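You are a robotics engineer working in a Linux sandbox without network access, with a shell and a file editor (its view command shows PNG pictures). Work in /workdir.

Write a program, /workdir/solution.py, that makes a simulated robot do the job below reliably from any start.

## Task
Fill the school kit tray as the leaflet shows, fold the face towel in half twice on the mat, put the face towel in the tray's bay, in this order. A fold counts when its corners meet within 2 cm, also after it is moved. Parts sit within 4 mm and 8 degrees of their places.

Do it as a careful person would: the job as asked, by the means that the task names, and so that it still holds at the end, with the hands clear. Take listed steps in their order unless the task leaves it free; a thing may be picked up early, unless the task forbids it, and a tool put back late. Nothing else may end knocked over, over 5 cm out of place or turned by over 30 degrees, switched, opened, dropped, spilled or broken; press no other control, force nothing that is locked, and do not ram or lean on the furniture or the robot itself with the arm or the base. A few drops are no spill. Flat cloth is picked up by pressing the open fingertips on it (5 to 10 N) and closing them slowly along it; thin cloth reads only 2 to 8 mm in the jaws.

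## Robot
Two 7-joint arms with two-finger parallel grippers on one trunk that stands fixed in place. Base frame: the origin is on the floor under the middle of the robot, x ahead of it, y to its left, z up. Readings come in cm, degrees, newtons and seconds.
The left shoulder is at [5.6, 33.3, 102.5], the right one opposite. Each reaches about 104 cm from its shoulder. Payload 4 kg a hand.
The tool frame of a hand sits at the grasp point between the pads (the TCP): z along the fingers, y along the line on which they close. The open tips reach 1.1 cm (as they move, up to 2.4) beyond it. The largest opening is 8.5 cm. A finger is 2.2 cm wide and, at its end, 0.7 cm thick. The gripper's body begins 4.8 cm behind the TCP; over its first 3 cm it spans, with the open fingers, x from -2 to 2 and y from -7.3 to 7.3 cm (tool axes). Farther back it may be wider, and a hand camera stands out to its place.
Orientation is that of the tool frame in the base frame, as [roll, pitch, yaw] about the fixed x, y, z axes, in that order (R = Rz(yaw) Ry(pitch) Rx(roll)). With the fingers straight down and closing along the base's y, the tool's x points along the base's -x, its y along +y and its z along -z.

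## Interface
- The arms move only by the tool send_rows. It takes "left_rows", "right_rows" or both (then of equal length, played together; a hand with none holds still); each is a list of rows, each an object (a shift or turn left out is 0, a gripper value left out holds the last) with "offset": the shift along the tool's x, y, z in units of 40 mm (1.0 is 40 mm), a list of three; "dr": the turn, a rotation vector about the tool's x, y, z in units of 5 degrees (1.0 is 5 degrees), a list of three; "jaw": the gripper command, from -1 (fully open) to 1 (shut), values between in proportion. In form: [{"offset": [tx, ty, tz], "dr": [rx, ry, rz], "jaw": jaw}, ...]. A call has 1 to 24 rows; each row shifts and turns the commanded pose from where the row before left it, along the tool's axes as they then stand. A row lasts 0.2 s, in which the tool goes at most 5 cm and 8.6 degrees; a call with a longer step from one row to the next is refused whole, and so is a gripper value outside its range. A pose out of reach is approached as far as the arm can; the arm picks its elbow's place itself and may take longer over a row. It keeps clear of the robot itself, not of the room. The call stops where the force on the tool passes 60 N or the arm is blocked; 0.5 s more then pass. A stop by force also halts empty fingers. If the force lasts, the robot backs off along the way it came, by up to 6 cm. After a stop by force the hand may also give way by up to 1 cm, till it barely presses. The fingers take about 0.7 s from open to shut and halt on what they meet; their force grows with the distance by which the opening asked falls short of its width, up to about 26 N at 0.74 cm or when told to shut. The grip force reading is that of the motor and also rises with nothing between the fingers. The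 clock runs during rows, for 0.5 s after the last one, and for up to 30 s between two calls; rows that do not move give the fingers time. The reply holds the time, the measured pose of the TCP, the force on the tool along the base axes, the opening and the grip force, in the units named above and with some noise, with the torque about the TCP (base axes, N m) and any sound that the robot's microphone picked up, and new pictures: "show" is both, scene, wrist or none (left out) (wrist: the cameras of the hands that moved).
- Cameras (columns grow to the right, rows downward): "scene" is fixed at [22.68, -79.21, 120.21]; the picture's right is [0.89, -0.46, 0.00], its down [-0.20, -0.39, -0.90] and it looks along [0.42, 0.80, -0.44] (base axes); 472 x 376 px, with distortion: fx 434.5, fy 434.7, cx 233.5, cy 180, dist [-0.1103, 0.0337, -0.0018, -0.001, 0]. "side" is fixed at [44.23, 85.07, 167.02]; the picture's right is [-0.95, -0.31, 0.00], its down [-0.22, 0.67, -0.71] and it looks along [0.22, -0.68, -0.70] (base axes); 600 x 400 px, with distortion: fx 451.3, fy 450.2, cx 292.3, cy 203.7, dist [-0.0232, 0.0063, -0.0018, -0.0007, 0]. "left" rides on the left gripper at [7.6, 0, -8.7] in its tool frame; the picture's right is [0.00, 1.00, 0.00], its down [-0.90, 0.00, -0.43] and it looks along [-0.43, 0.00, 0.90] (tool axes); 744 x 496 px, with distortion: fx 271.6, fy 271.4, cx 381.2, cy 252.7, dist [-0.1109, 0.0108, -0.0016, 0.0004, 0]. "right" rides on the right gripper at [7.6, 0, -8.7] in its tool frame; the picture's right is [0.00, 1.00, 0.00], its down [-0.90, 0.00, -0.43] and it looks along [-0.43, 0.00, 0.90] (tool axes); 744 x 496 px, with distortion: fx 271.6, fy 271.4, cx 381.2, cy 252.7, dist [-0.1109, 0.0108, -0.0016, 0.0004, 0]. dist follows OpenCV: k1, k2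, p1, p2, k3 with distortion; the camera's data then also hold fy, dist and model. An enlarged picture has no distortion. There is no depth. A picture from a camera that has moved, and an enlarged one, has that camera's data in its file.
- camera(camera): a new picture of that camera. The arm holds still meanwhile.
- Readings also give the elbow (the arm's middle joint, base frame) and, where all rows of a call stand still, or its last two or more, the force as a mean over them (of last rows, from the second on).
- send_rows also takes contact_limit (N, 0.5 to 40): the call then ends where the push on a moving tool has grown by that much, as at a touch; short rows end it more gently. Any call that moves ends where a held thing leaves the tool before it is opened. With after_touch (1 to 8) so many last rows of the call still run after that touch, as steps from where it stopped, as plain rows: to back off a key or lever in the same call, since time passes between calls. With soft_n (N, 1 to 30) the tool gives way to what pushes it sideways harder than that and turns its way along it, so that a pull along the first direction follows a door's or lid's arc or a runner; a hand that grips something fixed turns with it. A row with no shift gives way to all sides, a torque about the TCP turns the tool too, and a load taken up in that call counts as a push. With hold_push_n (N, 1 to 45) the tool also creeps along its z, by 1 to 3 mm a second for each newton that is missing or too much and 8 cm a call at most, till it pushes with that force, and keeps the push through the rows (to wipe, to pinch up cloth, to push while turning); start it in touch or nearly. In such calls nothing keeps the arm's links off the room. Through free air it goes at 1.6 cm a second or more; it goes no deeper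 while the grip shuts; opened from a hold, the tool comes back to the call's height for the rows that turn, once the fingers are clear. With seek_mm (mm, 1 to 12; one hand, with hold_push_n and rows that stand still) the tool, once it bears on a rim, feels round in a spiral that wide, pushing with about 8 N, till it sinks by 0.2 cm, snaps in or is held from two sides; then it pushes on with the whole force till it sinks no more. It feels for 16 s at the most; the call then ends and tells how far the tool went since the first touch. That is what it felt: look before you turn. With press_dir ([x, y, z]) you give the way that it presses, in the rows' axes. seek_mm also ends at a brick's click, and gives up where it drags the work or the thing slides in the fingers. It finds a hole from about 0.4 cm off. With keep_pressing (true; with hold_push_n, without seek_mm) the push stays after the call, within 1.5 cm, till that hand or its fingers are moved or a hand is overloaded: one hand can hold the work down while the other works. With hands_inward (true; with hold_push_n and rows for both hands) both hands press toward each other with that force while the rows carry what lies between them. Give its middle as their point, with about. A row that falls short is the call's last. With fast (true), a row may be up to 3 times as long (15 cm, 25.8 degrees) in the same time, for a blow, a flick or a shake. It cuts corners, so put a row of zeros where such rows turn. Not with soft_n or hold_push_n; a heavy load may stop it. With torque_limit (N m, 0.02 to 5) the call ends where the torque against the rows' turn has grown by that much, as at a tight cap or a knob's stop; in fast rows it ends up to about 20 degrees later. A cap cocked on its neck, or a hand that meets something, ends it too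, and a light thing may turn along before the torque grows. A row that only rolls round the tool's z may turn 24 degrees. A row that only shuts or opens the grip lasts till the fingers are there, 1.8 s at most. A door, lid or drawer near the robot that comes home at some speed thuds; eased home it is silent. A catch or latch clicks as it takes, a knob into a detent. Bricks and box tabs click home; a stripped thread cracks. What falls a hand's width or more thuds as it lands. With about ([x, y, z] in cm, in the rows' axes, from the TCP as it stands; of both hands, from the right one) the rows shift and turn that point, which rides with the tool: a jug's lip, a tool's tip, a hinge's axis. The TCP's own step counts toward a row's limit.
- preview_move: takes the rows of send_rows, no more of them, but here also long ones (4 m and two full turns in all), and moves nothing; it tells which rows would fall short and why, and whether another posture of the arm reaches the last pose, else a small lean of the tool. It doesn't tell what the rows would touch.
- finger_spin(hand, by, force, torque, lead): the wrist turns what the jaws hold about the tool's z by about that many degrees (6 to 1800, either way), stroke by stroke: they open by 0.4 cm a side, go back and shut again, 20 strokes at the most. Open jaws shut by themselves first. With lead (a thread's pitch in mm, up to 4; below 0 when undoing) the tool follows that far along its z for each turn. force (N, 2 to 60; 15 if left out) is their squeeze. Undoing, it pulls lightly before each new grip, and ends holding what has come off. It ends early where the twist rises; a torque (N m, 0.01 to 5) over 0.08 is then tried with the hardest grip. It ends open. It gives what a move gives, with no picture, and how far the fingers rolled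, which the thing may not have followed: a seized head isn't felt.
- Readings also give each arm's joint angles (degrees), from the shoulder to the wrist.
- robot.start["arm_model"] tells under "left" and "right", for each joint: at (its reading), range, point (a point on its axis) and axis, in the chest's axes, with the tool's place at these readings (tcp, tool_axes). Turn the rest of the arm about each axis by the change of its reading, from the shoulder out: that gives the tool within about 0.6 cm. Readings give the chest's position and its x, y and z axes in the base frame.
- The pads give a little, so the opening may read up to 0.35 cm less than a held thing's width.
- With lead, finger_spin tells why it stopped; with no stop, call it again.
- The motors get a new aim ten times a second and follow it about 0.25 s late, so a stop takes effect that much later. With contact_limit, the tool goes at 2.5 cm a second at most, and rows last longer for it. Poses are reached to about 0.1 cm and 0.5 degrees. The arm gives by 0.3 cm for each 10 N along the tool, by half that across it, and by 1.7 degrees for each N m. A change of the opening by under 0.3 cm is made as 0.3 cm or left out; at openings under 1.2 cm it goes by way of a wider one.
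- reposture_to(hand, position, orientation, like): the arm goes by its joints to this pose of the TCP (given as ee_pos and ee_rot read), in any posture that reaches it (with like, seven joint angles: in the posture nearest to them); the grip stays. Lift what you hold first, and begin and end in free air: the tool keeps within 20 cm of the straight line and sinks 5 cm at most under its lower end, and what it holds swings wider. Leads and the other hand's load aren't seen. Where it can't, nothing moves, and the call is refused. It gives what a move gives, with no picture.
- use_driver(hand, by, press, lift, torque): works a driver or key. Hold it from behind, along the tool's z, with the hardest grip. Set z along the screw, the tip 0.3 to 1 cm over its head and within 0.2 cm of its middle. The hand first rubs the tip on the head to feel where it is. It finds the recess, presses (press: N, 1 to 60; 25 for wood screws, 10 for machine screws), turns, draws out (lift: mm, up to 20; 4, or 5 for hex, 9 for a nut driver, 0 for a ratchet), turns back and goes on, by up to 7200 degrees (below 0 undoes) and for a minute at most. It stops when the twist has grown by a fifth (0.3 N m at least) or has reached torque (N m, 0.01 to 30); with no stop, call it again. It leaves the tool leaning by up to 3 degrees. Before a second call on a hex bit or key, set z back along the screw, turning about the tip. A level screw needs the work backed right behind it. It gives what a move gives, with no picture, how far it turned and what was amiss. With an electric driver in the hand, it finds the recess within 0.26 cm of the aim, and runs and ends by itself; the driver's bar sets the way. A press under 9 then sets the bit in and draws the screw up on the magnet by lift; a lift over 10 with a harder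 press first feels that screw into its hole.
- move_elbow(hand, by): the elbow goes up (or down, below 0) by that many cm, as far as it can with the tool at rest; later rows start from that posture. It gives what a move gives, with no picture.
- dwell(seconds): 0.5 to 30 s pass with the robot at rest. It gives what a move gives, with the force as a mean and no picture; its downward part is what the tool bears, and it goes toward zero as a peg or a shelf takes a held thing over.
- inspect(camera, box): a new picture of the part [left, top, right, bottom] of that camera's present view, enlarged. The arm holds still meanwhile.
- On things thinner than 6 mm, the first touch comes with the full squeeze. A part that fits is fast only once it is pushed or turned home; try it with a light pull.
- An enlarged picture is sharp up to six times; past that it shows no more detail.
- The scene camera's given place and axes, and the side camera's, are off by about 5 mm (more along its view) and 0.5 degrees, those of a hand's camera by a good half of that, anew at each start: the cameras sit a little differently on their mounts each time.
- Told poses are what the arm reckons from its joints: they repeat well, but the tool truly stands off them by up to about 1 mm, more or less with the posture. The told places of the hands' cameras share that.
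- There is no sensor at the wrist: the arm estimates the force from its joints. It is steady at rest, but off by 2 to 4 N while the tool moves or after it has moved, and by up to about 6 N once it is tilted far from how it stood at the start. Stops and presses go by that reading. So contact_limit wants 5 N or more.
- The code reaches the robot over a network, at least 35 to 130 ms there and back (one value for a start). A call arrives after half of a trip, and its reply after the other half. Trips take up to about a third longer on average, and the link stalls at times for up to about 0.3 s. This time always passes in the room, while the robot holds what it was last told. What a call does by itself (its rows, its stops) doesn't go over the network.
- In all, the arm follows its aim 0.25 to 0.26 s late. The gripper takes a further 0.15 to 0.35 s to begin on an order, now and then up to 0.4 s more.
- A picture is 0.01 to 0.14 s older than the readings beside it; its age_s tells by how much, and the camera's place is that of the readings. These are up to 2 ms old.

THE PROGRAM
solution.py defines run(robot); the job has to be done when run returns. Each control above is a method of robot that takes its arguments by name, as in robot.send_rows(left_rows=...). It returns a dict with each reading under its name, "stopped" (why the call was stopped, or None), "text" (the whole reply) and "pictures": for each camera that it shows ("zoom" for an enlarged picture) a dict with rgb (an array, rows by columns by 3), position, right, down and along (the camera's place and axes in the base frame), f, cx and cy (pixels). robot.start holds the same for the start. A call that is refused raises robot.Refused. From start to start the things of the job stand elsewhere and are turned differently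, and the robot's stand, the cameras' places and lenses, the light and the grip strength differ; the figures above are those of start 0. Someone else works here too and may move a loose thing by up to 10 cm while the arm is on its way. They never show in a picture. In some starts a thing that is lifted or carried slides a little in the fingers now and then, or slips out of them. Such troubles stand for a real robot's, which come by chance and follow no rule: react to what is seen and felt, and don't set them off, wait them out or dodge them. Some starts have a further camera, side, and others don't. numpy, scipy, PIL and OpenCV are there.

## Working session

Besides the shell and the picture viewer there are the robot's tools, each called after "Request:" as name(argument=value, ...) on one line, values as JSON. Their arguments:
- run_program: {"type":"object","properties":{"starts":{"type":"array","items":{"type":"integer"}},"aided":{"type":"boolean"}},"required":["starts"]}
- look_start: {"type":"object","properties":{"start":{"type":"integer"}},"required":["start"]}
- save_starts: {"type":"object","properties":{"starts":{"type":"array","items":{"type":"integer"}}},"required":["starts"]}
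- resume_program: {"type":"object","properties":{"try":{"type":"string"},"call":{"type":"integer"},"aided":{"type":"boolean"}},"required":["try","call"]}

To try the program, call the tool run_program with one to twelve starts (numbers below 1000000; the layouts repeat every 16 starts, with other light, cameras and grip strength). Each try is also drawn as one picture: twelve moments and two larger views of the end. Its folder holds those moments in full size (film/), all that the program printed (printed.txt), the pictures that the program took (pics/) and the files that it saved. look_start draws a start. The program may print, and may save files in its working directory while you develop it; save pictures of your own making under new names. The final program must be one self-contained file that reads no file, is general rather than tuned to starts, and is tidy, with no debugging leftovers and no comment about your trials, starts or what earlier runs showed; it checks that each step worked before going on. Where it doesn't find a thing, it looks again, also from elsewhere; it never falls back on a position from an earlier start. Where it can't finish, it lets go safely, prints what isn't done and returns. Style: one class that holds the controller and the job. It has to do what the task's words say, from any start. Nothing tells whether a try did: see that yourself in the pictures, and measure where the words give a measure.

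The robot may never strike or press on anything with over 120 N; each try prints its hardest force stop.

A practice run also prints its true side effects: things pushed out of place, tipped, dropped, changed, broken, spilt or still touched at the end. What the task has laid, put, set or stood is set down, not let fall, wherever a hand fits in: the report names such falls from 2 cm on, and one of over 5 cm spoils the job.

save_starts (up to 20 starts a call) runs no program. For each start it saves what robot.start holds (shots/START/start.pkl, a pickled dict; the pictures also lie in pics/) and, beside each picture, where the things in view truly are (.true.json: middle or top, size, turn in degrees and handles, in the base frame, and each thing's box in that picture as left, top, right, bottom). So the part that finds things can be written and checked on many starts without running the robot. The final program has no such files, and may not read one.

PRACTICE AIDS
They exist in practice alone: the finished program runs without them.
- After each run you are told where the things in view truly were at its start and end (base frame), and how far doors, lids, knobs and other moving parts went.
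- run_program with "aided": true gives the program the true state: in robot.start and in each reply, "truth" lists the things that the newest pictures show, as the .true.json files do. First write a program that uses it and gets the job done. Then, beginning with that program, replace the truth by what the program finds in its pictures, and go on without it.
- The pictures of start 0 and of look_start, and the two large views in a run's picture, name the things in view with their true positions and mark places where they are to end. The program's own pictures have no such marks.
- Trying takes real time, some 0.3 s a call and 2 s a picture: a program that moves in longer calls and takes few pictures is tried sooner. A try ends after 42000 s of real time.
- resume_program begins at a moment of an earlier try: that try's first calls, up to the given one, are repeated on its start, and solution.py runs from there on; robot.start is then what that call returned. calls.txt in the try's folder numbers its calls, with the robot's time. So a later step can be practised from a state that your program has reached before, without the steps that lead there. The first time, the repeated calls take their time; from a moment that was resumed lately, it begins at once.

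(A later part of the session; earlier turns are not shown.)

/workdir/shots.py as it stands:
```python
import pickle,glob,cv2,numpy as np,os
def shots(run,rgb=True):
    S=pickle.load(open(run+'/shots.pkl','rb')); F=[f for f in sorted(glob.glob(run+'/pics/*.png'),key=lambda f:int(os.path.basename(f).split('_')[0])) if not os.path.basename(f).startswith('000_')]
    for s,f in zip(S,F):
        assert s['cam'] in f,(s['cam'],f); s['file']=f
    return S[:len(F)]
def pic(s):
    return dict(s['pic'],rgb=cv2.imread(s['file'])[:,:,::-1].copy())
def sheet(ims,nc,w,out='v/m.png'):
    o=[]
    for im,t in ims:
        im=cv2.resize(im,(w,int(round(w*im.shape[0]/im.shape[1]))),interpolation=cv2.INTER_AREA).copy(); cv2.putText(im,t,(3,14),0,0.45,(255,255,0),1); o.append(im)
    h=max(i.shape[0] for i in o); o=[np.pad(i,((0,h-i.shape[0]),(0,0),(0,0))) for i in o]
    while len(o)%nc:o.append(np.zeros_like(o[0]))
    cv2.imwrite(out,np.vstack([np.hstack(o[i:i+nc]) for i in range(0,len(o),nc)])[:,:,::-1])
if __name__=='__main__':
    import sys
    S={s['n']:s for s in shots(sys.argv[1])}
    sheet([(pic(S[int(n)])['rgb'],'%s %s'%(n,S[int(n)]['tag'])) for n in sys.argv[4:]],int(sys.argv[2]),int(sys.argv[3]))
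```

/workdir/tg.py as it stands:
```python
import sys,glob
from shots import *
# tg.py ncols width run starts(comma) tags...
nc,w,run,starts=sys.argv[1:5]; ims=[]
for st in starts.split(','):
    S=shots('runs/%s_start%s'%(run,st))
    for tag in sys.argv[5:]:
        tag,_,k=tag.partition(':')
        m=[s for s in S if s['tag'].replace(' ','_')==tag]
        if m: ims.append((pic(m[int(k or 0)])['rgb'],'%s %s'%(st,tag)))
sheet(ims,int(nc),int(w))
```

View /workdir/runs/052_start329/film.png

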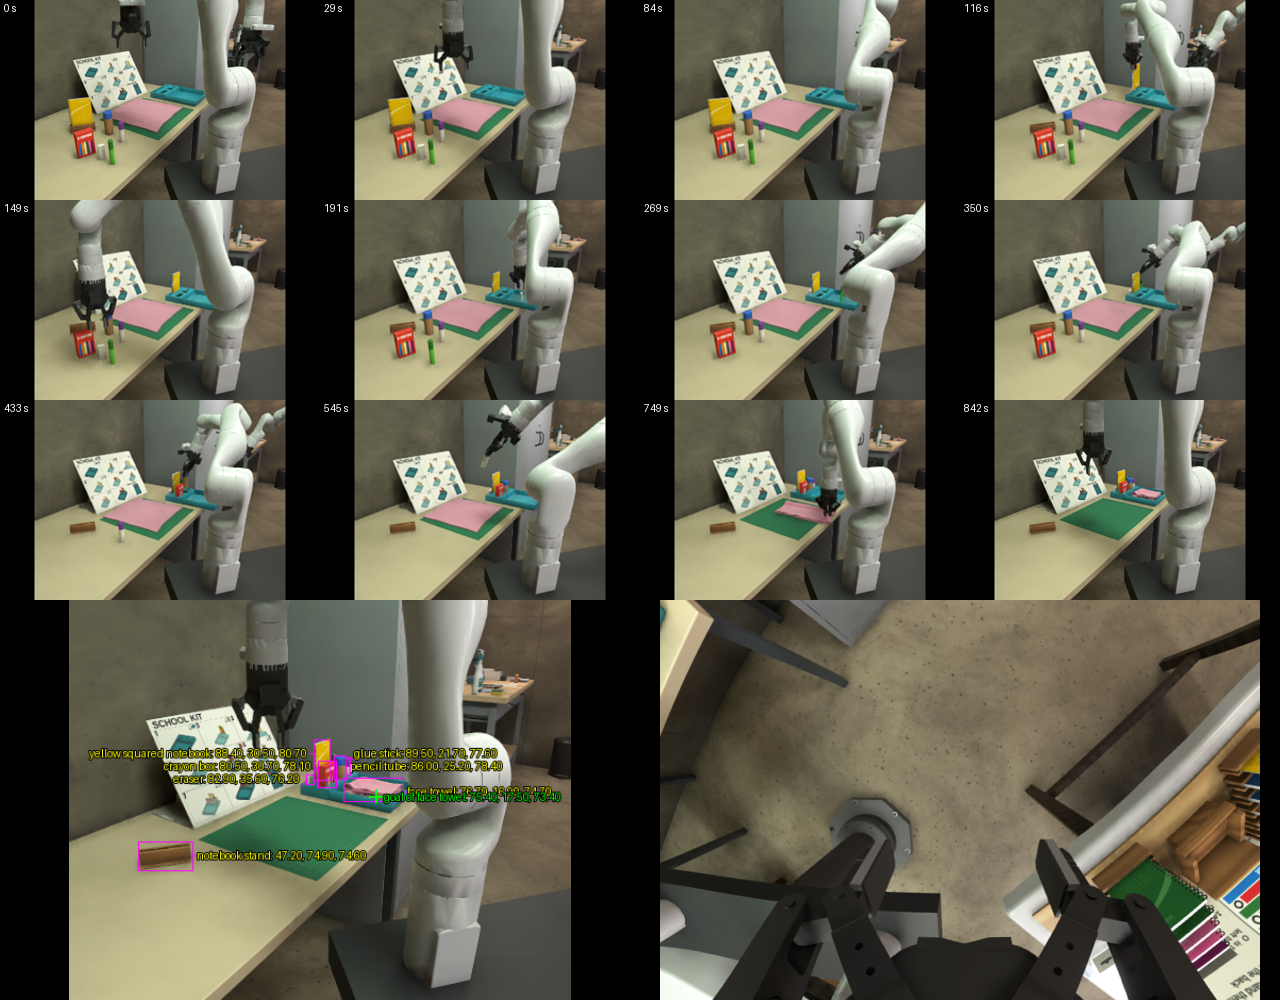

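```bash
cd /workdir && sed -n '256,318p' runs/052_start329/log.txt | grep -v "^      err" | cut -c1-200; echo ......; sed -n '733,900p' runs/052_start329/log.txt | grep -v "^      err\|File\|\^\^\|~~" | cut -c1-200
```

```text
== stand down real 722
138 t249 send 24 L [65.27 13.74 86.78] F [-0.5, 0.2, -1.1] w 1.6 19.2 q [35, 56, 43, 60, -36, 76, -42] 
139 t251 send 4 L [67.16 11.54 85.52] F [0.5, -0.5, 0.6] w 1.6 18.5 q [35, 60, 44, 53, -38, 79, -46] 
140 t255 send 15 R [ 75.38 -19.31  93.56] F [-0.6, -2.9, -0.6] w 8.53 0.0 q [-2, 52, 1, 55, -37, 66, 86] 
142 picture zoom stand down
144 picture zoom stand down
      fit support 0.71 [-0.13 -0.01  0.09] [ 0.32 -0.36  0.  ] 0.2s
   HELD highlighter [66.99 11.44 77.27] yaw 45.6 tilt 0.6 | centre err [-0.07 -0.05 -0.13] true tilt 1 yaw -19.0 change [ 0.12  0.   -0.09] [-0.32  0.36 -0.  ]
145 t259 send 4 L [67.28 11.62 82.44] F [0.7, 0.4, -0.1] w 1.6 18.9 q [35, 62, 43, 55, -39, 74, -45] 
146 t260 send 4 L [67.36 11.6  81.71] F [0.9, -0.3, -0.3] w 1.6 18.9 q [35, 62, 43, 56, -39, 74, -45] 
147 t261 send 1 L [67.36 11.61 81.71] F [1.0, -0.3, -0.1] w 2.31 0.0 q [35, 62, 43, 56, -39, 74, -45] 
148 t262 send 3 L [67.34 11.59 85.32] F [0.5, 0.3, -0.3] w 2.31 0.0 q [35, 60, 43, 53, -38, 78, -46] 
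149 t266 send 15 R [ 42.98 -52.03 100.12] F [-0.8, -2.0, 2.1] w 8.53 0.0 q [-6, 12, 31, 104, -14, 58, 42] 
== take highlighter real 806
150 t269 send 13 L [66.79 10.83 92.  ] F [0.4, 0.8, 0.2] w 3.2 0.0 q [67, 62, 66, 71, -17, 56, -66] 
152 picture left take highlighter
154 picture zoom take highlighter
      fit support 0.06 [-0.2   0.33 -0.  ] [-0.02 -0.01 -0.  ] 0.1s
Traceback (most recent call last):
  File "solution.py", line 1886, in f
    try: return getattr(KitPacker, name)(self, *a)
                ~~~~~~~~~~~~~~~~~~~~~~~~^^^^^^^^^^
  File "solution.py", line 1367, in put_in
    self.take(part, leg)
    ~~~~~~~~~^^^^^^^^^^^
  File "solution.py", line 1816, in take
    def take(self, part, leg): self.step('take ' + part.name); super().take(part, leg)
                                                               ~~~~~~~~~~~~^^^^^^^^^^^
  File "solution.py", line 1230, in take
    raise Moved(part)
<run_path>.Moved: the highlighter is not where it was

== recover the highlighter is not where it was real 820
155 t275 send 15 L [42.97 52.   99.9 ] F [1.0, 0.4, -1.0] w 3.2 0.1 q [-6, 12, 30, 105, -14, 58, 42] 
156 t280 send 19 R [67.05  9.03 95.11] F [-0.2, -2.1, 0.2] w 8.53 0.1 q [35, 44, 8, 68, -21, 39, 27] 
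158 picture zoom recover
      fit support 0.87 [-0.24  0.03 -0.06] [ 0.08  0.08 -0.23] 0.3s
   tray [70.95 13.17 73.  ] yaw 45.3 tilt 0.0 err [-0.17 -0.08] -0.7
== examine highlighter [67.27 11.5  77.92] real 843
159 t286 send 19 R [ 42.99 -52.02  99.79] F [0.4, -1.1, 0.1] w 8.53 0.1 q [-6, 12, 32, 104, -15, 58, 43] 
160 t289 send 16 L [61.7   4.85 92.36] F [1.6, 0.1, -0.5] w 8.53 0.1 q [39, 34, 17, 90, -11, 33, 0] 
162 picture zoom examine
163 t293 send 8 L [53.07 16.44 92.39] F [0.8, -0.3, -0.8] w 8.53 0.1 q [28, 20, 12, 115, -12, 22, 12] 
165 picture zoom examine
166 t296 send 8 L [67.03 20.12 92.45] F [-0.3, -0.1, -1.2] w 8.53 0.0 q [16, 33, 9, 90, -17, 33, 23] 
168 picture zoom examine
   locate highlighter 0.65 [68.29 10.68 73.4 ] yaw 102.0 tilt 0.8
   locate highlighter 0.00 None
   examined highlighter [68.29 10.68 73.4 ] yaw 102.0 tilt 0.8 | centre err [0.04 0.   0.  ] true tilt 0 yaw -18.0
PLAN highlighter 16 left lean 42 az 41->45 skew 0
......
== see towel real 2036
379 t660 send 24 R [ 42.81 -51.99 100.17] F [-0.1, -1.6, -1.7] w 2.99 0.1 q [9, 14, 51, 105, -20, 60, 49] 
380 t664 send 14 L [51.25 30.23 97.98] F [1.1, 1.7, -1.1] w 8.53 0.1 q [53, 18, 42, 109, 17, 44, -70] 
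382 picture left see towel
   cloth [62.89 41.69 73.  ] yaw 49.3 tilt 0.0 [32.38 15.24]
TOWEL seen1.0 [[46.6, 33.8, 73.3], [47.8, 35.4, 74.8], [66.3, 56.7, 74.8], [66.6, 56.6, 73.5]] 75.3 0.5 spread 30.3
383 t670 send 19 L [63.45 42.31 85.41] F [0.6, 0.3, -0.5] w 1.33 0.0 q [-23, 44, -17, 80, 5, 51, 50] 
385 picture left corner
   CORNER left 1 1.0 vs expected [-0.66 -0.26  0.  ] vs truth (2, array([0.49, 0.16])) (3, array([0.37, 0.45]))
386 t673 send 4 L [53.53 30.95 85.18] F [0.6, 0.9, -0.3] w 4.52 0.1 q [-13, 32, -16, 105, 4, 36, 38] 
388 picture left corner
   CORNER left -1 1.0 vs expected [-0.31  0.16  0.  ] vs truth (0, array([0.1 , 0.58])) (1, array([-1.89,  0.45]))
389 t675 send 2 L [53.07 30.59 79.34] F [0.6, -0.6, -0.9] w 4.52 0.1 q [-6, 37, -10, 112, 9, 21, 32] 
390 t676 send 1 L [53.13 30.63 76.33] F [-0.5, 0.3, -0.4] w 4.52 0.1 q [-4, 40, -8, 113, 10, 16, 31] 
391 t683 send 7 L [53.37 30.78 75.98] F [1.1, 1.0, 7.0] w 0.71 12.8 q [-4, 41, -8, 113, 10, 15, 31] 
LAYERS 0.71
PINCH [0.71]
392 picture zoom pinched2
TOWEL pinched2 [[46.8, 31.3, 73.3], [47.4, 33.6, 76.0], [64.8, 55.3, 74.8], [65.1, 55.3, 73.5]] 76.0 0.48 spread 30.2
393 t685 send 3 L [53.28 31.1  80.06] F [0.1, -0.3, -1.2] w 0.48 28.7 q [-14, 38, -17, 107, 7, 29, 36] 
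LAYERS 0.48
394 t688 send 10 L [62.78 42.17 85.4 ] F [0.9, 0.2, -0.2] w 0.48 28.3 q [-24, 44, -18, 81, 6, 50, 48] 
LAYERS 0.48
396 picture left pinched2
398 picture left corner
399 t693 send 13 L [52.1  29.69 76.8 ] F [0.9, 1.2, 3.3] w 0.51 29.1 q [-10, 41, -14, 112, 8, 20, 33] 
Traceback (most recent call last):
<run_path>.Failed: the towel is not where it was

TROUBLE the towel is not where it was
400 t694 send 1 L [52.1  29.67 76.81] F [1.1, 1.4, 3.8] w 0.51 28.9 q [-10, 41, -14, 112, 8, 20, 33] 
401 picture zoom down1
TOWEL down1 [[45.5, 30.1, 74.2], [46.0, 32.3, 76.5], [64.0, 53.7, 74.8], [64.2, 53.7, 73.5]] 76.7 0.49 spread 30.1
402 t695 send 1 L [52.1  29.68 76.6 ] F [0.2, 0.8, -0.7] w 3.54 0.0 q [-10, 41, -14, 111, 8, 21, 33] 
403 t696 send 4 L [51.98 29.71 81.59] F [0.8, 0.4, -1.8] w 3.54 0.0 q [-12, 35, -16, 110, 7, 29, 34] 
== see towel real 2318
404 t701 send 20 L [51.11 30.39 98.03] F [0.8, 0.9, 0.7] w 8.53 0.1 q [32, 15, 16, 109, 29, 46, -81] 
406 picture left see towel
   cloth [60.51 38.71 73.  ] yaw 48.7 tilt 0.0 [31.65 15.21]
TOWEL seen1.0 [[44.2, 31.2, 73.3], [45.0, 32.1, 74.7], [64.0, 53.7, 74.8], [64.2, 53.7, 73.5]] 75.3 0.51 spread 30.1
407 t708 send 19 L [61.21 39.86 85.58] F [0.5, 0.9, 0.2] w 1.33 0.1 q [-27, 43, -27, 86, 15, 48, 40] 
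409 picture left corner
   CORNER left 1 1.0 vs expected [-0.46 -0.11  0.  ] vs truth (2, array([0.52, 0.24])) (3, array([0.39, 0.39]))
410 t711 send 4 L [51.28 28.44 85.27] F [1.2, 0.7, -0.7] w 4.52 0.1 q [-17, 32, -26, 109, 14, 35, 26] 
412 picture left corner
   CORNER left -1 1.0 vs expected [-0.3  0.2  0. ] vs truth (0, array([0.27, 0.5 ])) (1, array([-0.94,  0.51]))
413 t713 send 2 L [50.57 27.68 79.27] F [0.7, 1.5, -0.8] w 4.52 0.1 q [0, 35, -10, 118, 24, 16, 12] 
414 t714 send 1 L [50.51 27.71 76.31] F [-0.9, 0.5, -0.1] w 4.52 0.0 q [3, 38, -6, 119, 26, 11, 10] 
415 t721 send 7 L [50.71 27.72 75.91] F [0.7, 1.4, 7.0] w 0.65 10.7 q [4, 39, -5, 120, 26, 9, 10] 
LAYERS 0.65
PINCH [0.65]
416 picture zoom pinched2
TOWEL pinched2 [[44.8, 28.3, 73.3], [45.1, 30.7, 76.7], [62.5, 52.6, 74.8], [62.7, 52.6, 73.5]] 76.7 0.49 spread 30.2
417 t723 send 3 L [50.73 28.31 79.96] F [1.7, 0.7, -0.4] w 0.41 28.5 q [-14, 37, -23, 112, 18, 26, 22] 
LAYERS 0.41
418 t724 send 3 L [49.57 26.79 76.62] F [0.7, -0.9, 0.1] w 0.41 28.7 q [-10, 40, -19, 115, 19, 19, 19] 
Traceback (most recent call last):
<run_path>.Slipped: not all layers of the towel are in the fingers

TROUBLE not all layers of the towel are in the fingers
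419 t726 send 1 L [49.45 26.73 76.54] F [1.0, -0.8, -0.2] w 0.41 28.8 q [-10, 40, -19, 116, 19, 18, 19] 
420 picture zoom down1
TOWEL down1 [[43.3, 27.7, 74.3], [44.0, 29.7, 77.3], [61.5, 51.7, 74.8], [61.7, 51.6, 73.5]] 77.3 0.48 spread 30.2
421 t727 send 1 L [49.45 26.72 76.54] F [0.6, -1.2, -1.6] w 3.54 0.1 q [-10, 40, -19, 116, 19, 18, 19] 
422 t729 send 4 L [49.42 26.76 81.52] F [0.1, -0.2, -1.0] w 3.54 0.1 q [-13, 34, -24, 114, 16, 27, 21] 
== see towel real 2509
423 t733 send 20 L [51.11 30.39 98.  ] F [-0.1, 1.0, -1.0] w 8.53 0.1 q [23, 15, 4, 109, 33, 47, -85] 
425 picture left see towel
   cloth [58.02 36.58 73.  ] yaw 49.3 tilt 0.0 [31.56 15.19]
TOWEL seen1.0 [[42.0, 29.1, 73.3], [42.6, 29.6, 74.7], [61.5, 51.7, 74.8], [61.7, 51.7, 73.5]] 75.3 0.5 spread 30.0
426 t739 send 19 L [58.7  37.62 85.42] F [0.0, 0.1, -0.4] w 1.33 0.1 q [-27, 40, -28, 93, 16, 44, 36] 
428 picture left corner
   CORNER left 1 1.0 vs expected [-0.3  -0.18  0.  ] vs truth (2, array([0.49, 0.2 ])) (3, array([0.36, 0.35]))
429 t742 send 4 L [48.98 26.28 85.29] F [1.2, -0.1, -0.2] w 4.52 0.0 q [-15, 30, -27, 113, 15, 32, 20] 
431 picture left corner
   CORNER left -1 1.0 vs expected [-0.1   0.02  0.  ] vs truth (0, array([0.22, 0.33])) (1, array([-0.55,  0.46]))
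432 t744 send 2 L [49.03 26.23 79.25] F [-0.5, -0.2, -0.8] w 4.52 0.0 q [-7, 36, -18, 117, 21, 20, 14] 
433 t745 send 1 L [49.03 26.27 76.34] F [0.6, 0.6, -0.1] w 4.52 0.0 q [-3, 39, -13, 119, 23, 14, 12] 
434 t749 send 7 L [49.28 26.36 75.98] F [1.2, 2.0, 6.9] w 0.99 25.9 q [-2, 39, -12, 119, 24, 13, 12] 
LAYERS 0.99
PINCH [0.99]
435 picture zoom pinched2
TOWEL pinched2 [[42.6, 26.9, 73.1], [42.8, 27.5, 74.3], [60.6, 50.9, 74.8], [60.9, 50.9, 73.5]] 76.3 0.48 spread 30.2
436 t750 send 3 L [49.14 26.76 80.06] F [0.2, -0.3, -1.0] w 0.88 22.5 q [-13, 36, -24, 115, 20, 24, 18] 
LAYERS 0.88
437 t752 send 10 L [58.91 37.65 85.21] F [-0.5, -0.1, -0.2] w 0.88 22.5 q [-28, 41, -29, 92, 16, 45, 36] 
LAYERS 0.88
439 picture left pinched2
441 picture left corner
   CORNER left 1 1.0 vs expected [-2.37 -0.09  0.  ] vs truth (2, array([0.4 , 0.14])) (3, array([0.27, 0.29]))
442 t757 send 8 L [62.91 42.85 77.86] F [0.4, -0.8, 0.4] w 0.88 22.5 q [-29, 52, -27, 84, 19, 42, 41] 
443 picture zoom down1
TOWEL down1 [[58.1, 42.8, 79.3], [57.8, 46.2, 78.9], [60.1, 50.4, 74.7], [60.4, 50.3, 73.5]] 79.3 0.26 spread 7.9
444 t758 send 1 L [62.89 42.85 77.89] F [0.5, 0.2, -0.4] w 3.47 0.1 q [-29, 52, -27, 84, 19, 42, 40] 
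445 t760 send 4 L [62.84 42.82 82.91] F [1.1, 0.3, -2.5] w 3.47 0.0 q [-30, 48, -28, 82, 17, 48, 41] 
== see towel real 2687
446 t764 send 20 L [49.06 28.57 97.99] F [-0.4, 1.1, -0.1] w 8.53 0.1 q [49, 15, 31, 112, 25, 46, -81] 
448 picture left see towel
   cloth [61.22 41.08 73.  ] yaw -38.1 tilt 0.0 [15.97 16.28]
TOWEL seen1.8 [[59.0, 50.7, 75.1], [60.5, 51.0, 74.6], [60.0, 50.5, 73.9], [60.4, 50.3, 73.3]] 76.9 0.28 spread 1.5
449 t769 send 11 L [74.95 16.62 95.23] F [0.2, 1.5, -0.6] w 8.53 0.1 q [35, 53, 24, 51, 11, 66, -71] 
451 picture zoom see towel
      fit support 0.76 [0.01 0.03 0.07] [-0.01 -0.04 -0.19] 0.1s
   tray [79.04 21.08 73.  ] yaw 45.3 tilt 0.0 err [0.12 0.03] 0.3
== see towel real 2711
452 t773 send 11 L [48.93 28.56 97.89] F [0.7, 0.6, -0.8] w 8.53 0.0 q [50, 15, 32, 112, 25, 45, -81] 
454 picture left see towel
   cloth [61.16 41.06 73.  ] yaw -38.5 tilt 0.0 [15.96 16.24]
TOWEL seen1.8 [[59.0, 50.7, 75.1], [60.5, 51.0, 74.6], [60.0, 50.5, 73.9], [60.4, 50.3, 73.3]] 76.9 0.28 spread 1.5
```

```bash
cd /workdir && cat ts5.py; python ts5.py 043 045 052; python tg.py 3 620 052 329 pinched2:0 pinched2:1 corner:6 pinched2:2 pinched2:3 see_towel:1
```

```text
from ts import *
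from scipy.spatial.transform import Rotation
# second pinch: where it was, relative to the true layers, and what it caught
for d in dirs(sys.argv[1:]):
    try: L=open(d+'/log.txt').read().split('\n')
    except FileNotFoundError: continue
    k=[i for i,l in enumerate(L) if l.startswith('PINCH') and ',' not in l]
    T=[(m[1],np.array(ast.literal_eval(m[2])),i) for i,l in enumerate(L) for m in [re.match(r'TOWEL (\S+) (\[\[.*\]\])',l)] if m]
    if not k or not [t for t in T if t[0]=='seen1.0']: continue
    C0=[t for t in T if t[0]=='seen0.5'][-1][1]; C1=[t for t in T if t[0]=='seen1.0'][0][1]
    i=k[0]; rows=[re.match(r'\d+ t\d+ send (\d+) (\w) \[(.*?)\] F \[(.*?)\] w (\S+)',l) for l in L]
    pre=[r for r in rows[:i] if r][-2:]; post=[r for r in rows[i:] if r][:3]
    p=np.array(pre[1][3].split(),float); o=np.argsort(np.linalg.norm(C1[:,:2]-p[:2],axis=1))
    c1,c2=sorted(o[:2],key=lambda j:-C1[j,2]); far=C1[o[2:]].mean(0)
    ex=u((far-C1[[c1,c2]].mean(0))[:2]); ey=np.array([-ex[1],ex[0]]); ey*=np.sign(ey@(C1[c2,:2]-p[:2])); R=np.c_[ex,ey]
    P=next((eval(l[2:]) for l in L if l.startswith('P ')),{})
    w=[float(r[5]) for r in post if float(r[5])<2]
    print(d[5:8],'%3s'%d.split('start')[1],'h%+d'%np.sign(np.linalg.det(R)),pre[1][2],'from c1',(p-C1[c1])[:2]@R,'c2',(p-C1[c2])[:2]@R,'z%.1f'%(p[2]-73),*['%s=%g'%(k,P.get(k,np.nan)) for k in sys.argv[1:] if not k[0].isdigit()],'w',pre[1][5],*w[:2][-1:],'LOST' if min(w+[float(pre[1][5])])<.5 else '')
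043 205 h-1 L from c1 [ 0.0 -7.0] c2 [ 1.7 -6.7] z2.9 w 0.84 0.77 
043 218 h-1 R from c1 [ 0.4 -6.8] c2 [ 2.0 -6.9] z2.9 w 0.8 0.73 
043 222 h-1 L from c1 [ 0.6 -7.1] c2 [ 1.8 -6.4] z2.9 w 1.16 1.11 
043 228 h-1 R from c1 [ 0.4 -7.0] c2 [ 2.1 -7.1] z3.0 w 0.8 0.72 
043 229 h-1 L from c1 [ 0.1 -6.8] c2 [ 1.7 -6.5] z3.0 w 0.68 0.64 
043 242 h+1 L from c1 [ 0.5 -7.1] c2 [ 2.1 -7.2] z2.9 w 0.61 0.49 LOST
043 243 h-1 R from c1 [ 0.4 -6.8] c2 [ 2.1 -6.8] z3.0 w 0.78 0.68 
043 247 h+1 L from c1 [ 0.1 -7.1] c2 [ 2.2 -7.4] z3.0 w 0.68 0.65 
043 249 h+1 L from c1 [ 0.7 -6.9] c2 [ 2.3 -7.1] z2.9 w 0.87 0.84 
043 258 h+1 L from c1 [ 0.3 -7.0] c2 [ 2.1 -7.5] z2.9 w 0.65 0.65 
043 263 h+1 L from c1 [ 0.2 -7.1] c2 [ 2.0 -7.5] z3.0 w 0.61 0.51 
043 265 h+1 L from c1 [ 0.4 -7.0] c2 [ 2.3 -7.1] z3.0 w 0.65 0.61 
045 247 h+1 L from c1 [ 0.2 -7.0] c2 [ 2.0 -7.4] z2.9 w 0.47 0.47 LOST
045 274 h+1 L from c1 [ 0.4 -6.9] c2 [ 2.2 -7.2] z3.0 w 0.75 0.71 
045 275 h-1 R from c1 [ 0.2 -6.9] c2 [ 2.0 -6.8] z3.0 w 0.81 0.73 
045 276 h-1 R from c1 [ 0.0 -7.1] c2 [ 1.9 -6.9] z3.0 w 0.76 0.68 
045 279 h+1 L from c1 [ 0.6 -7.0] c2 [ 2.2 -7.3] z2.9 w 0.77 0.77 
045 281 h+1 L from c1 [ 0.2 -7.1] c2 [ 2.0 -7.4] z2.9 w 0.6 0.52 
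045 282 h-1 R from c1 [ 0.5 -6.9] c2 [ 1.9 -5.0] z2.9 w 0.68 0.68 
045 286 h-1 L from c1 [-0.1 -6.8] c2 [ 1.7 -6.5] z3.0 w 0.87 0.72 
045 290 h+1 L from c1 [ 0.5 -7.0] c2 [ 2.3 -7.3] z3.0 w 0.59 0.44 LOST
045 295 h+1 L from c1 [ 0.6 -6.9] c2 [ 2.3 -7.1] z2.9 w 0.84 0.68 
045 297 h+1 L from c1 [ 0.6 -7.1] c2 [ 2.1 -7.2] z2.9 w 0.84 0.8 
045 306 h+1 L from c1 [ 0.2 -7.0] c2 [ 2.0 -7.1] z3.0 w 0.88 0.82 
052 320 h-1 R from c1 [ 0.0 -6.8] c2 [ 2.2 -6.9] z3.1 w 0.8 0.64 
052 321 h-1 R from c1 [ 0.1 -6.8] c2 [ 1.9 -6.9] z3.0 w 0.72 0.68 
052 322 h+1 L from c1 [ 0.2 -7.1] c2 [ 2.1 -7.5] z3.0 w 0.8 0.68 
052 323 h-1 R from c1 [ 0.2 -7.0] c2 [ 2.0 -6.4] z3.0 w 0.77 0.67 
052 324 h-1 R from c1 [ 0.2 -7.0] c2 [ 2.0 -6.7] z2.9 w 0.83 0.72 
052 325 h-1 L from c1 [ 0.1 -6.7] c2 [ 1.8 -7.0] z2.9 w 0.8 0.73 
052 326 h+1 L from c1 [ 0.4 -7.1] c2 [ 2.3 -7.2] z2.9 w 0.96 0.92 
052 327 h+1 L from c1 [ 0.2 -7.0] c2 [ 2.1 -7.1] z3.1 w 0.43 0.43 LOST
052 328 h-1 R from c1 [-0.2 -6.7] c2 [ 2.1 -6.8] z3.1 w 0.91 0.72 
052 329 h+1 L from c1 [ 0.2 -7.2] c2 [ 2.2 -7.1] z3.0 w 0.71 0.48 LOST
052 330 h-1 R from c1 [ 0.1 -6.8] c2 [ 2.0 -6.9] z2.9 w 0.8 0.72 
052 331 h-1 R from c1 [-0.1 -7.0] c2 [ 1.9 -6.7] z3.0 w 0.72 0.65 
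```

View /workdir/v/m.png

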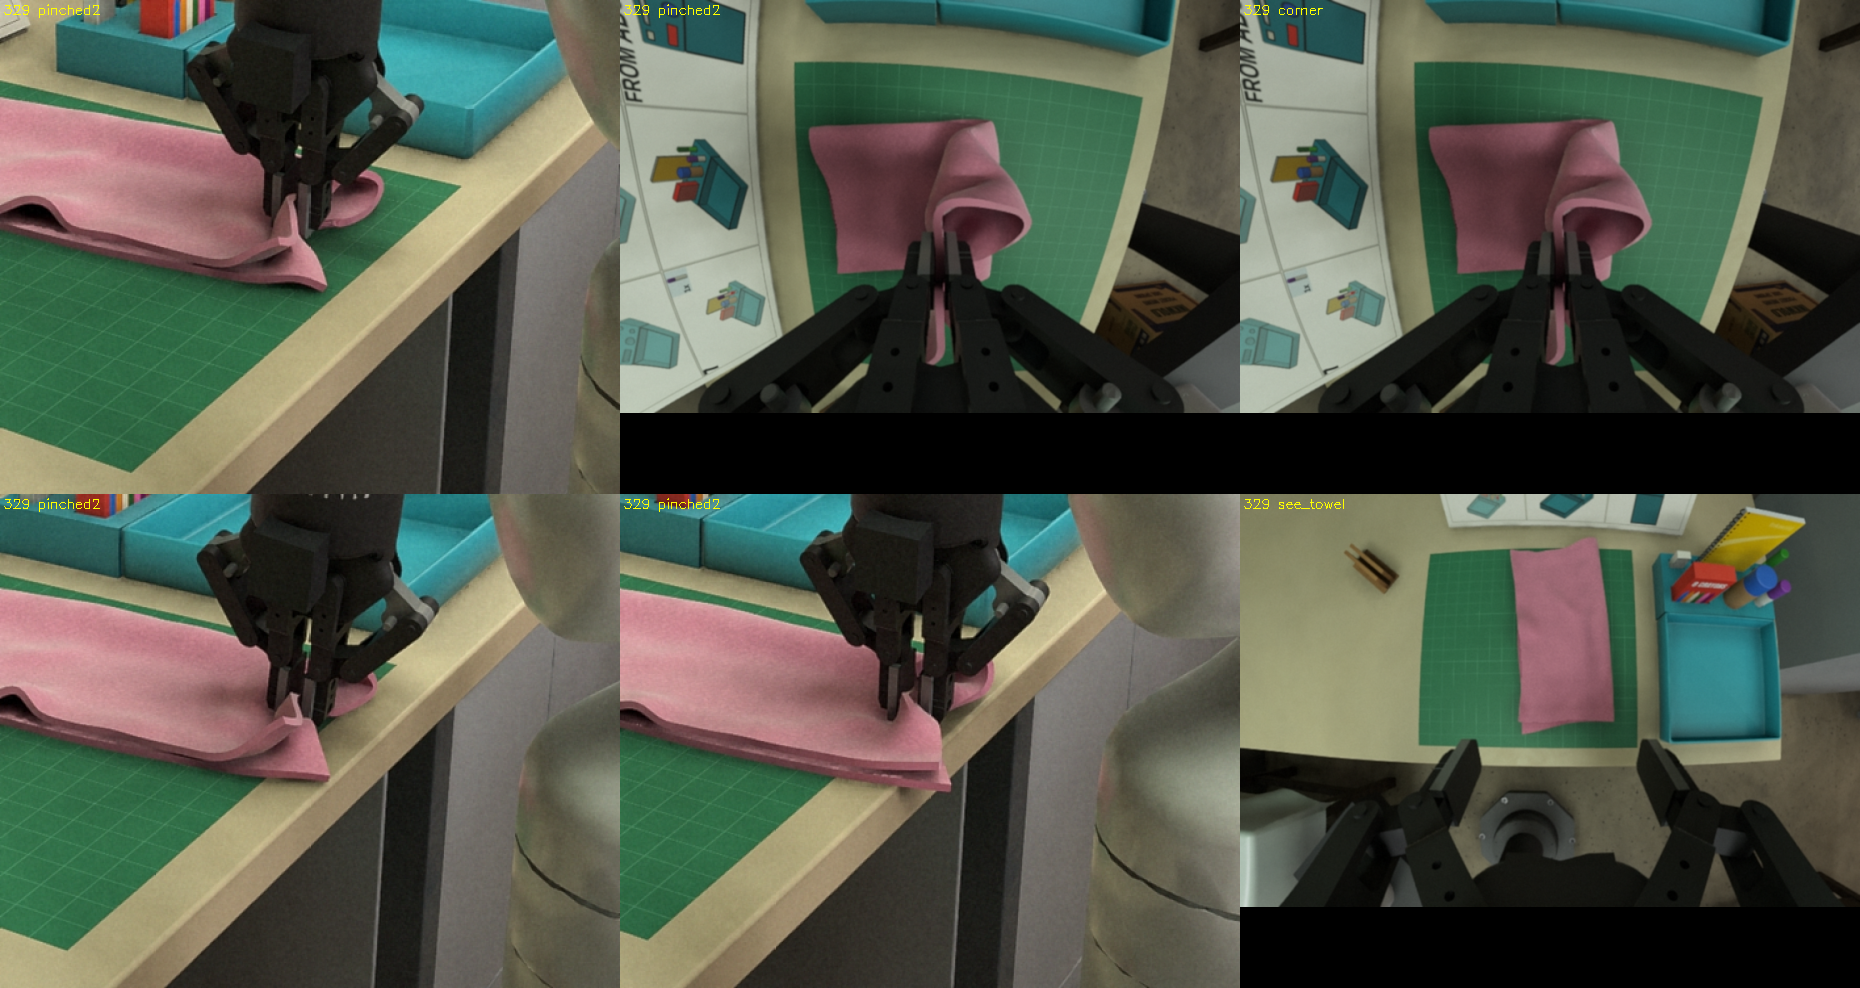

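```bash
cd /workdir && ls runs | cut -c1-3 | uniq -c | tr '\n' ' '; python ts5.py 030 031 032 033 034 035 036 037 038 039 040 041 042 2>/dev/null | cut -c1-100
```

```text
      1 002       1 003       1 004       1 005       1 006       4 007       8 009       8 010      12 011      12 012      12 013       1 014       1 015      12 016       1 017       4 018       4 019       1 020       1 021       1 022       1 023       8 024       1 025       1 026       1 027       1 028       1 029       1 030       1 031       1 032       1 033      10 034      12 035      12 036      12 037      12 038       1 039      12 040       8 041      12 042      12 043      12 044      12 045       1 046       1 047       1 048       1 049       1 050      12 051      12 052 035  21 h-1 L from c1 [ 1.7 -1.7] c2 [ 2.3 -3.9] z3.0 w 0.83 0.68 
035  36 h-1 R from c1 [ 1.5 -3.6] c2 [ 2.7 -3.9] z3.0 w 0.81 0.67 
035  42 h-1 R from c1 [ 1.5 -6.9] c2 [ 2.6 -7.2] z3.0 w 0.77 0.64 
035  45 h-1 L from c1 [ 3.5 -2.1] c2 [ 2.1 -3.8] z3.2 w 0.66 0.43 LOST
035  46 h-1 L from c1 [ 0.9 -4.5] c2 [ 2.4 -3.8] z3.1 w 0.97 0.97 
035  51 h-1 R from c1 [ 1.6 -3.6] c2 [ 2.6 -3.9] z3.0 w 0.77 0.66 
035  52 h-1 R from c1 [ 0.8 -7.0] c2 [ 2.7 -7.2] z3.1 w 0.65 0.65 
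035  61 h-1 L from c1 [ 1.1 -7.0] c2 [ 2.4 -7.4] z3.1 w 0.83 0.71 
036  21 h-1 L from c1 [ 0.4 -6.9] c2 [ 2.3 -7.2] z3.0 w 1.04 0.96 
036  34 h+1 L from c1 [ 0.4 -7.1] c2 [ 2.6 -7.0] z3.1 w 0.76 0.68 
036  35 h-1 R from c1 [ 1.0 -8.5] c2 [ 2.7 -8.7] z3.1 w 0.71 0.63 
036  36 h-1 R from c1 [ 1.0 -6.9] c2 [ 2.6 -7.3] z3.0 w 0.93 0.84 
036  39 h+1 L from c1 [ 0.3 -8.7] c2 [ 2.6 -8.5] z3.1 w 0.47 0.47 LOST
036  41 h+1 L from c1 [ 0.5 -7.2] c2 [ 2.9 -7.2] z3.3 w 0.65 0.53 
036  42 h-1 R from c1 [ 0.4 -8.5] c2 [ 2.7 -8.8] z3.0 w 0.73 0.64 
036  45 h-1 L from c1 [ 0.9 -7.0] c2 [ 2.4 -7.1] z3.2 w 1.05 1.01 
036  46 h-1 L from c1 [ 0.5 -8.3] c2 [ 2.4 -8.7] z3.2 w 0.68 0.64 
036  51 h-1 L from c1 [ 0.4 -8.5] c2 [ 2.4 -8.8] z3.1 w 1.05 1.01 
036  52 h-1 R from c1 [ 0.6 -7.2] c2 [ 2.7 -7.2] z3.2 w 0.65 0.51 
036  61 h-1 L from c1 [ 1.1 -8.2] c2 [ 2.5 -8.7] z3.1 w 0.88 0.71 
037  21 h-1 L from c1 [ 0.9 -7.0] c2 [ 2.4 -7.1] z3.1 w 0.68 0.6 
037  34 h+1 L from c1 [ 0.6 -7.0] c2 [ 2.6 -7.0] z3.1 w 0.84 0.84 
037  35 h-1 R from c1 [ 1.2 -6.4] c2 [ 2.6 -7.1] z3.1 w 0.76 0.67 
037  36 h-1 R from c1 [ 1.2 -7.1] c2 [ 2.8 -7.1] z3.0 w 0.67 0.43 LOST
037  39 h+1 L from c1 [ 0.6 -7.1] c2 [ 2.6 -7.2] z3.1 w 0.65 0.6 
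037  41 h+1 L from c1 [ 1.0 -7.2] c2 [ 3.0 -7.6] z3.2 w 0.88 0.85 
037  42 h-1 R from c1 [ 1.7 -6.8] c2 [ 2.7 -7.1] z3.1 w 0.79 0.68 
037  45 h-1 L from c1 [ 1.3 -7.0] c2 [ 2.3 -7.1] z3.2 w 0.86 0.74 
037  46 h-1 L from c1 [ 1.0 -6.9] c2 [ 2.3 -6.8] z3.2 w 0.77 0.68 
037  51 h-1 R from c1 [ 1.7 -6.8] c2 [ 2.9 -7.2] z3.1 w 0.73 0.63 
037  61 h-1 L from c1 [ 1.4 -6.7] c2 [ 2.4 -7.2] z3.2 w 0.77 0.68 
038 200 h-1 R from c1 [ 1.0 -6.7] c2 [ 3.0 -7.1] z3.1 w 0.72 0.43 LOST
038 201 h+1 L from c1 [ 1.3 -7.1] c2 [ 3.0 -7.6] z3.1 w 0.92 0.82 
038 202 h-1 R from c1 [ 1.4 -7.1] c2 [ 3.1 -7.2] z3.2 w 0.8 0.71 
038 203 h-1 R from c1 [ 1.2 -7.2] c2 [ 2.7 -6.2] z3.1 w 0.79 0.77 
038 204 h-1 R from c1 [ 1.1 -6.9] c2 [ 3.0 -6.9] z3.2 w 0.49 0.43 LOST
038 205 h-1 L from c1 [ 1.1 -6.7] c2 [ 2.8 -7.2] z3.2 w 1.01 0.84 
038 206 h-1 L from c1 [ 1.1 -7.1] c2 [ 2.7 -7.1] z3.2 w 0.71 0.64 
038 207 h-1 L from c1 [ 1.1 -7.0] c2 [ 2.8 -7.3] z3.0 w 0.4 0.4 LOST
038 208 h-1 R from c1 [ 1.4 -6.9] c2 [ 3.0 -7.0] z3.2 w 0.84 0.76 
038 209 h-1 R from c1 [ 1.1 -7.0] c2 [ 2.8 -7.1] z3.1 w 0.6 0.48 LOST
038 214 h+1 L from c1 [ 1.3 -7.1] c2 [ 3.1 -7.2] z3.1 w 0.88 0.85 
040 216 h-1 R from c1 [ 0.3 -7.1] c2 [ 2.2 -7.0] z3.2 w 0.59 0.56 
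040 218 h-1 R from c1 [ 0.1 -7.2] c2 [ 2.3 -7.2] z3.3 w 0.8 0.63 
040 219 h-1 R from c1 [ 1.8 -6.9] c2 [ 3.6 -7.2] z3.1 w 0.78 0.59 
040 220 h-1 R from c1 [ 0.8 -7.0] c2 [ 2.3 -7.2] z3.1 w 0.65 0.6 
040 222 h-1 L from c1 [ 0.6 -7.0] c2 [ 1.9 -7.2] z3.1 w 0.68 0.65 
040 224 h-1 R from c1 [-0.1 -7.3] c2 [ 2.1 -7.3] z3.2 w 0.72 0.68 
040 225 h-1 R from c1 [ 0.7 -6.9] c2 [ 2.3 -7.2] z3.0 w 0.97 0.87 
040 227 h-1 R from c1 [ 0.3 -7.0] c2 [ 2.2 -6.8] z3.2 w 0.84 0.68 
040 228 h-1 R from c1 [ 0.6 -7.3] c2 [ 2.4 -7.2] z3.1 w 0.92 0.84 
040 229 h-1 L from c1 [ 0.3 -6.7] c2 [ 1.8 -7.0] z3.1 w 0.68 0.64 
042 242 h+1 L from c1 [ 0.9 -7.0] c2 [ 2.5 -6.9] z2.9 w 0.95 0.95 
042 243 h-1 R from c1 [ 0.4 -6.9] c2 [ 2.3 -7.0] z3.1 w 0.65 0.65 
042 246 h+1 L from c1 [ 0.6 -6.9] c2 [ 2.3 -6.9] z3.0 w 0.71 0.71 
042 248 h-1 R from c1 [ 0.0 -7.0] c2 [ 1.9 -6.8] z3.1 w 0.65 0.61 
042 249 h+1 L from c1 [ 0.5 -7.2] c2 [ 2.3 -6.8] z3.0 w 0.67 0.64 
042 255 h-1 L from c1 [ 0.8 -6.7] c2 [ 2.2 -7.0] z3.0 w 1.12 1.12 
042 258 h+1 L from c1 [ 0.3 -6.9] c2 [ 2.2 -7.0] z3.0 w 0.65 0.65 
042 262 h+1 L from c1 [ 0.5 -7.1] c2 [ 2.3 -7.4] z3.0 w 0.4 0.4 LOST
042 265 h+1 L from c1 [ 0.7 -6.9] c2 [ 2.4 -7.2] z3.0 w 0.76 0.72 
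```

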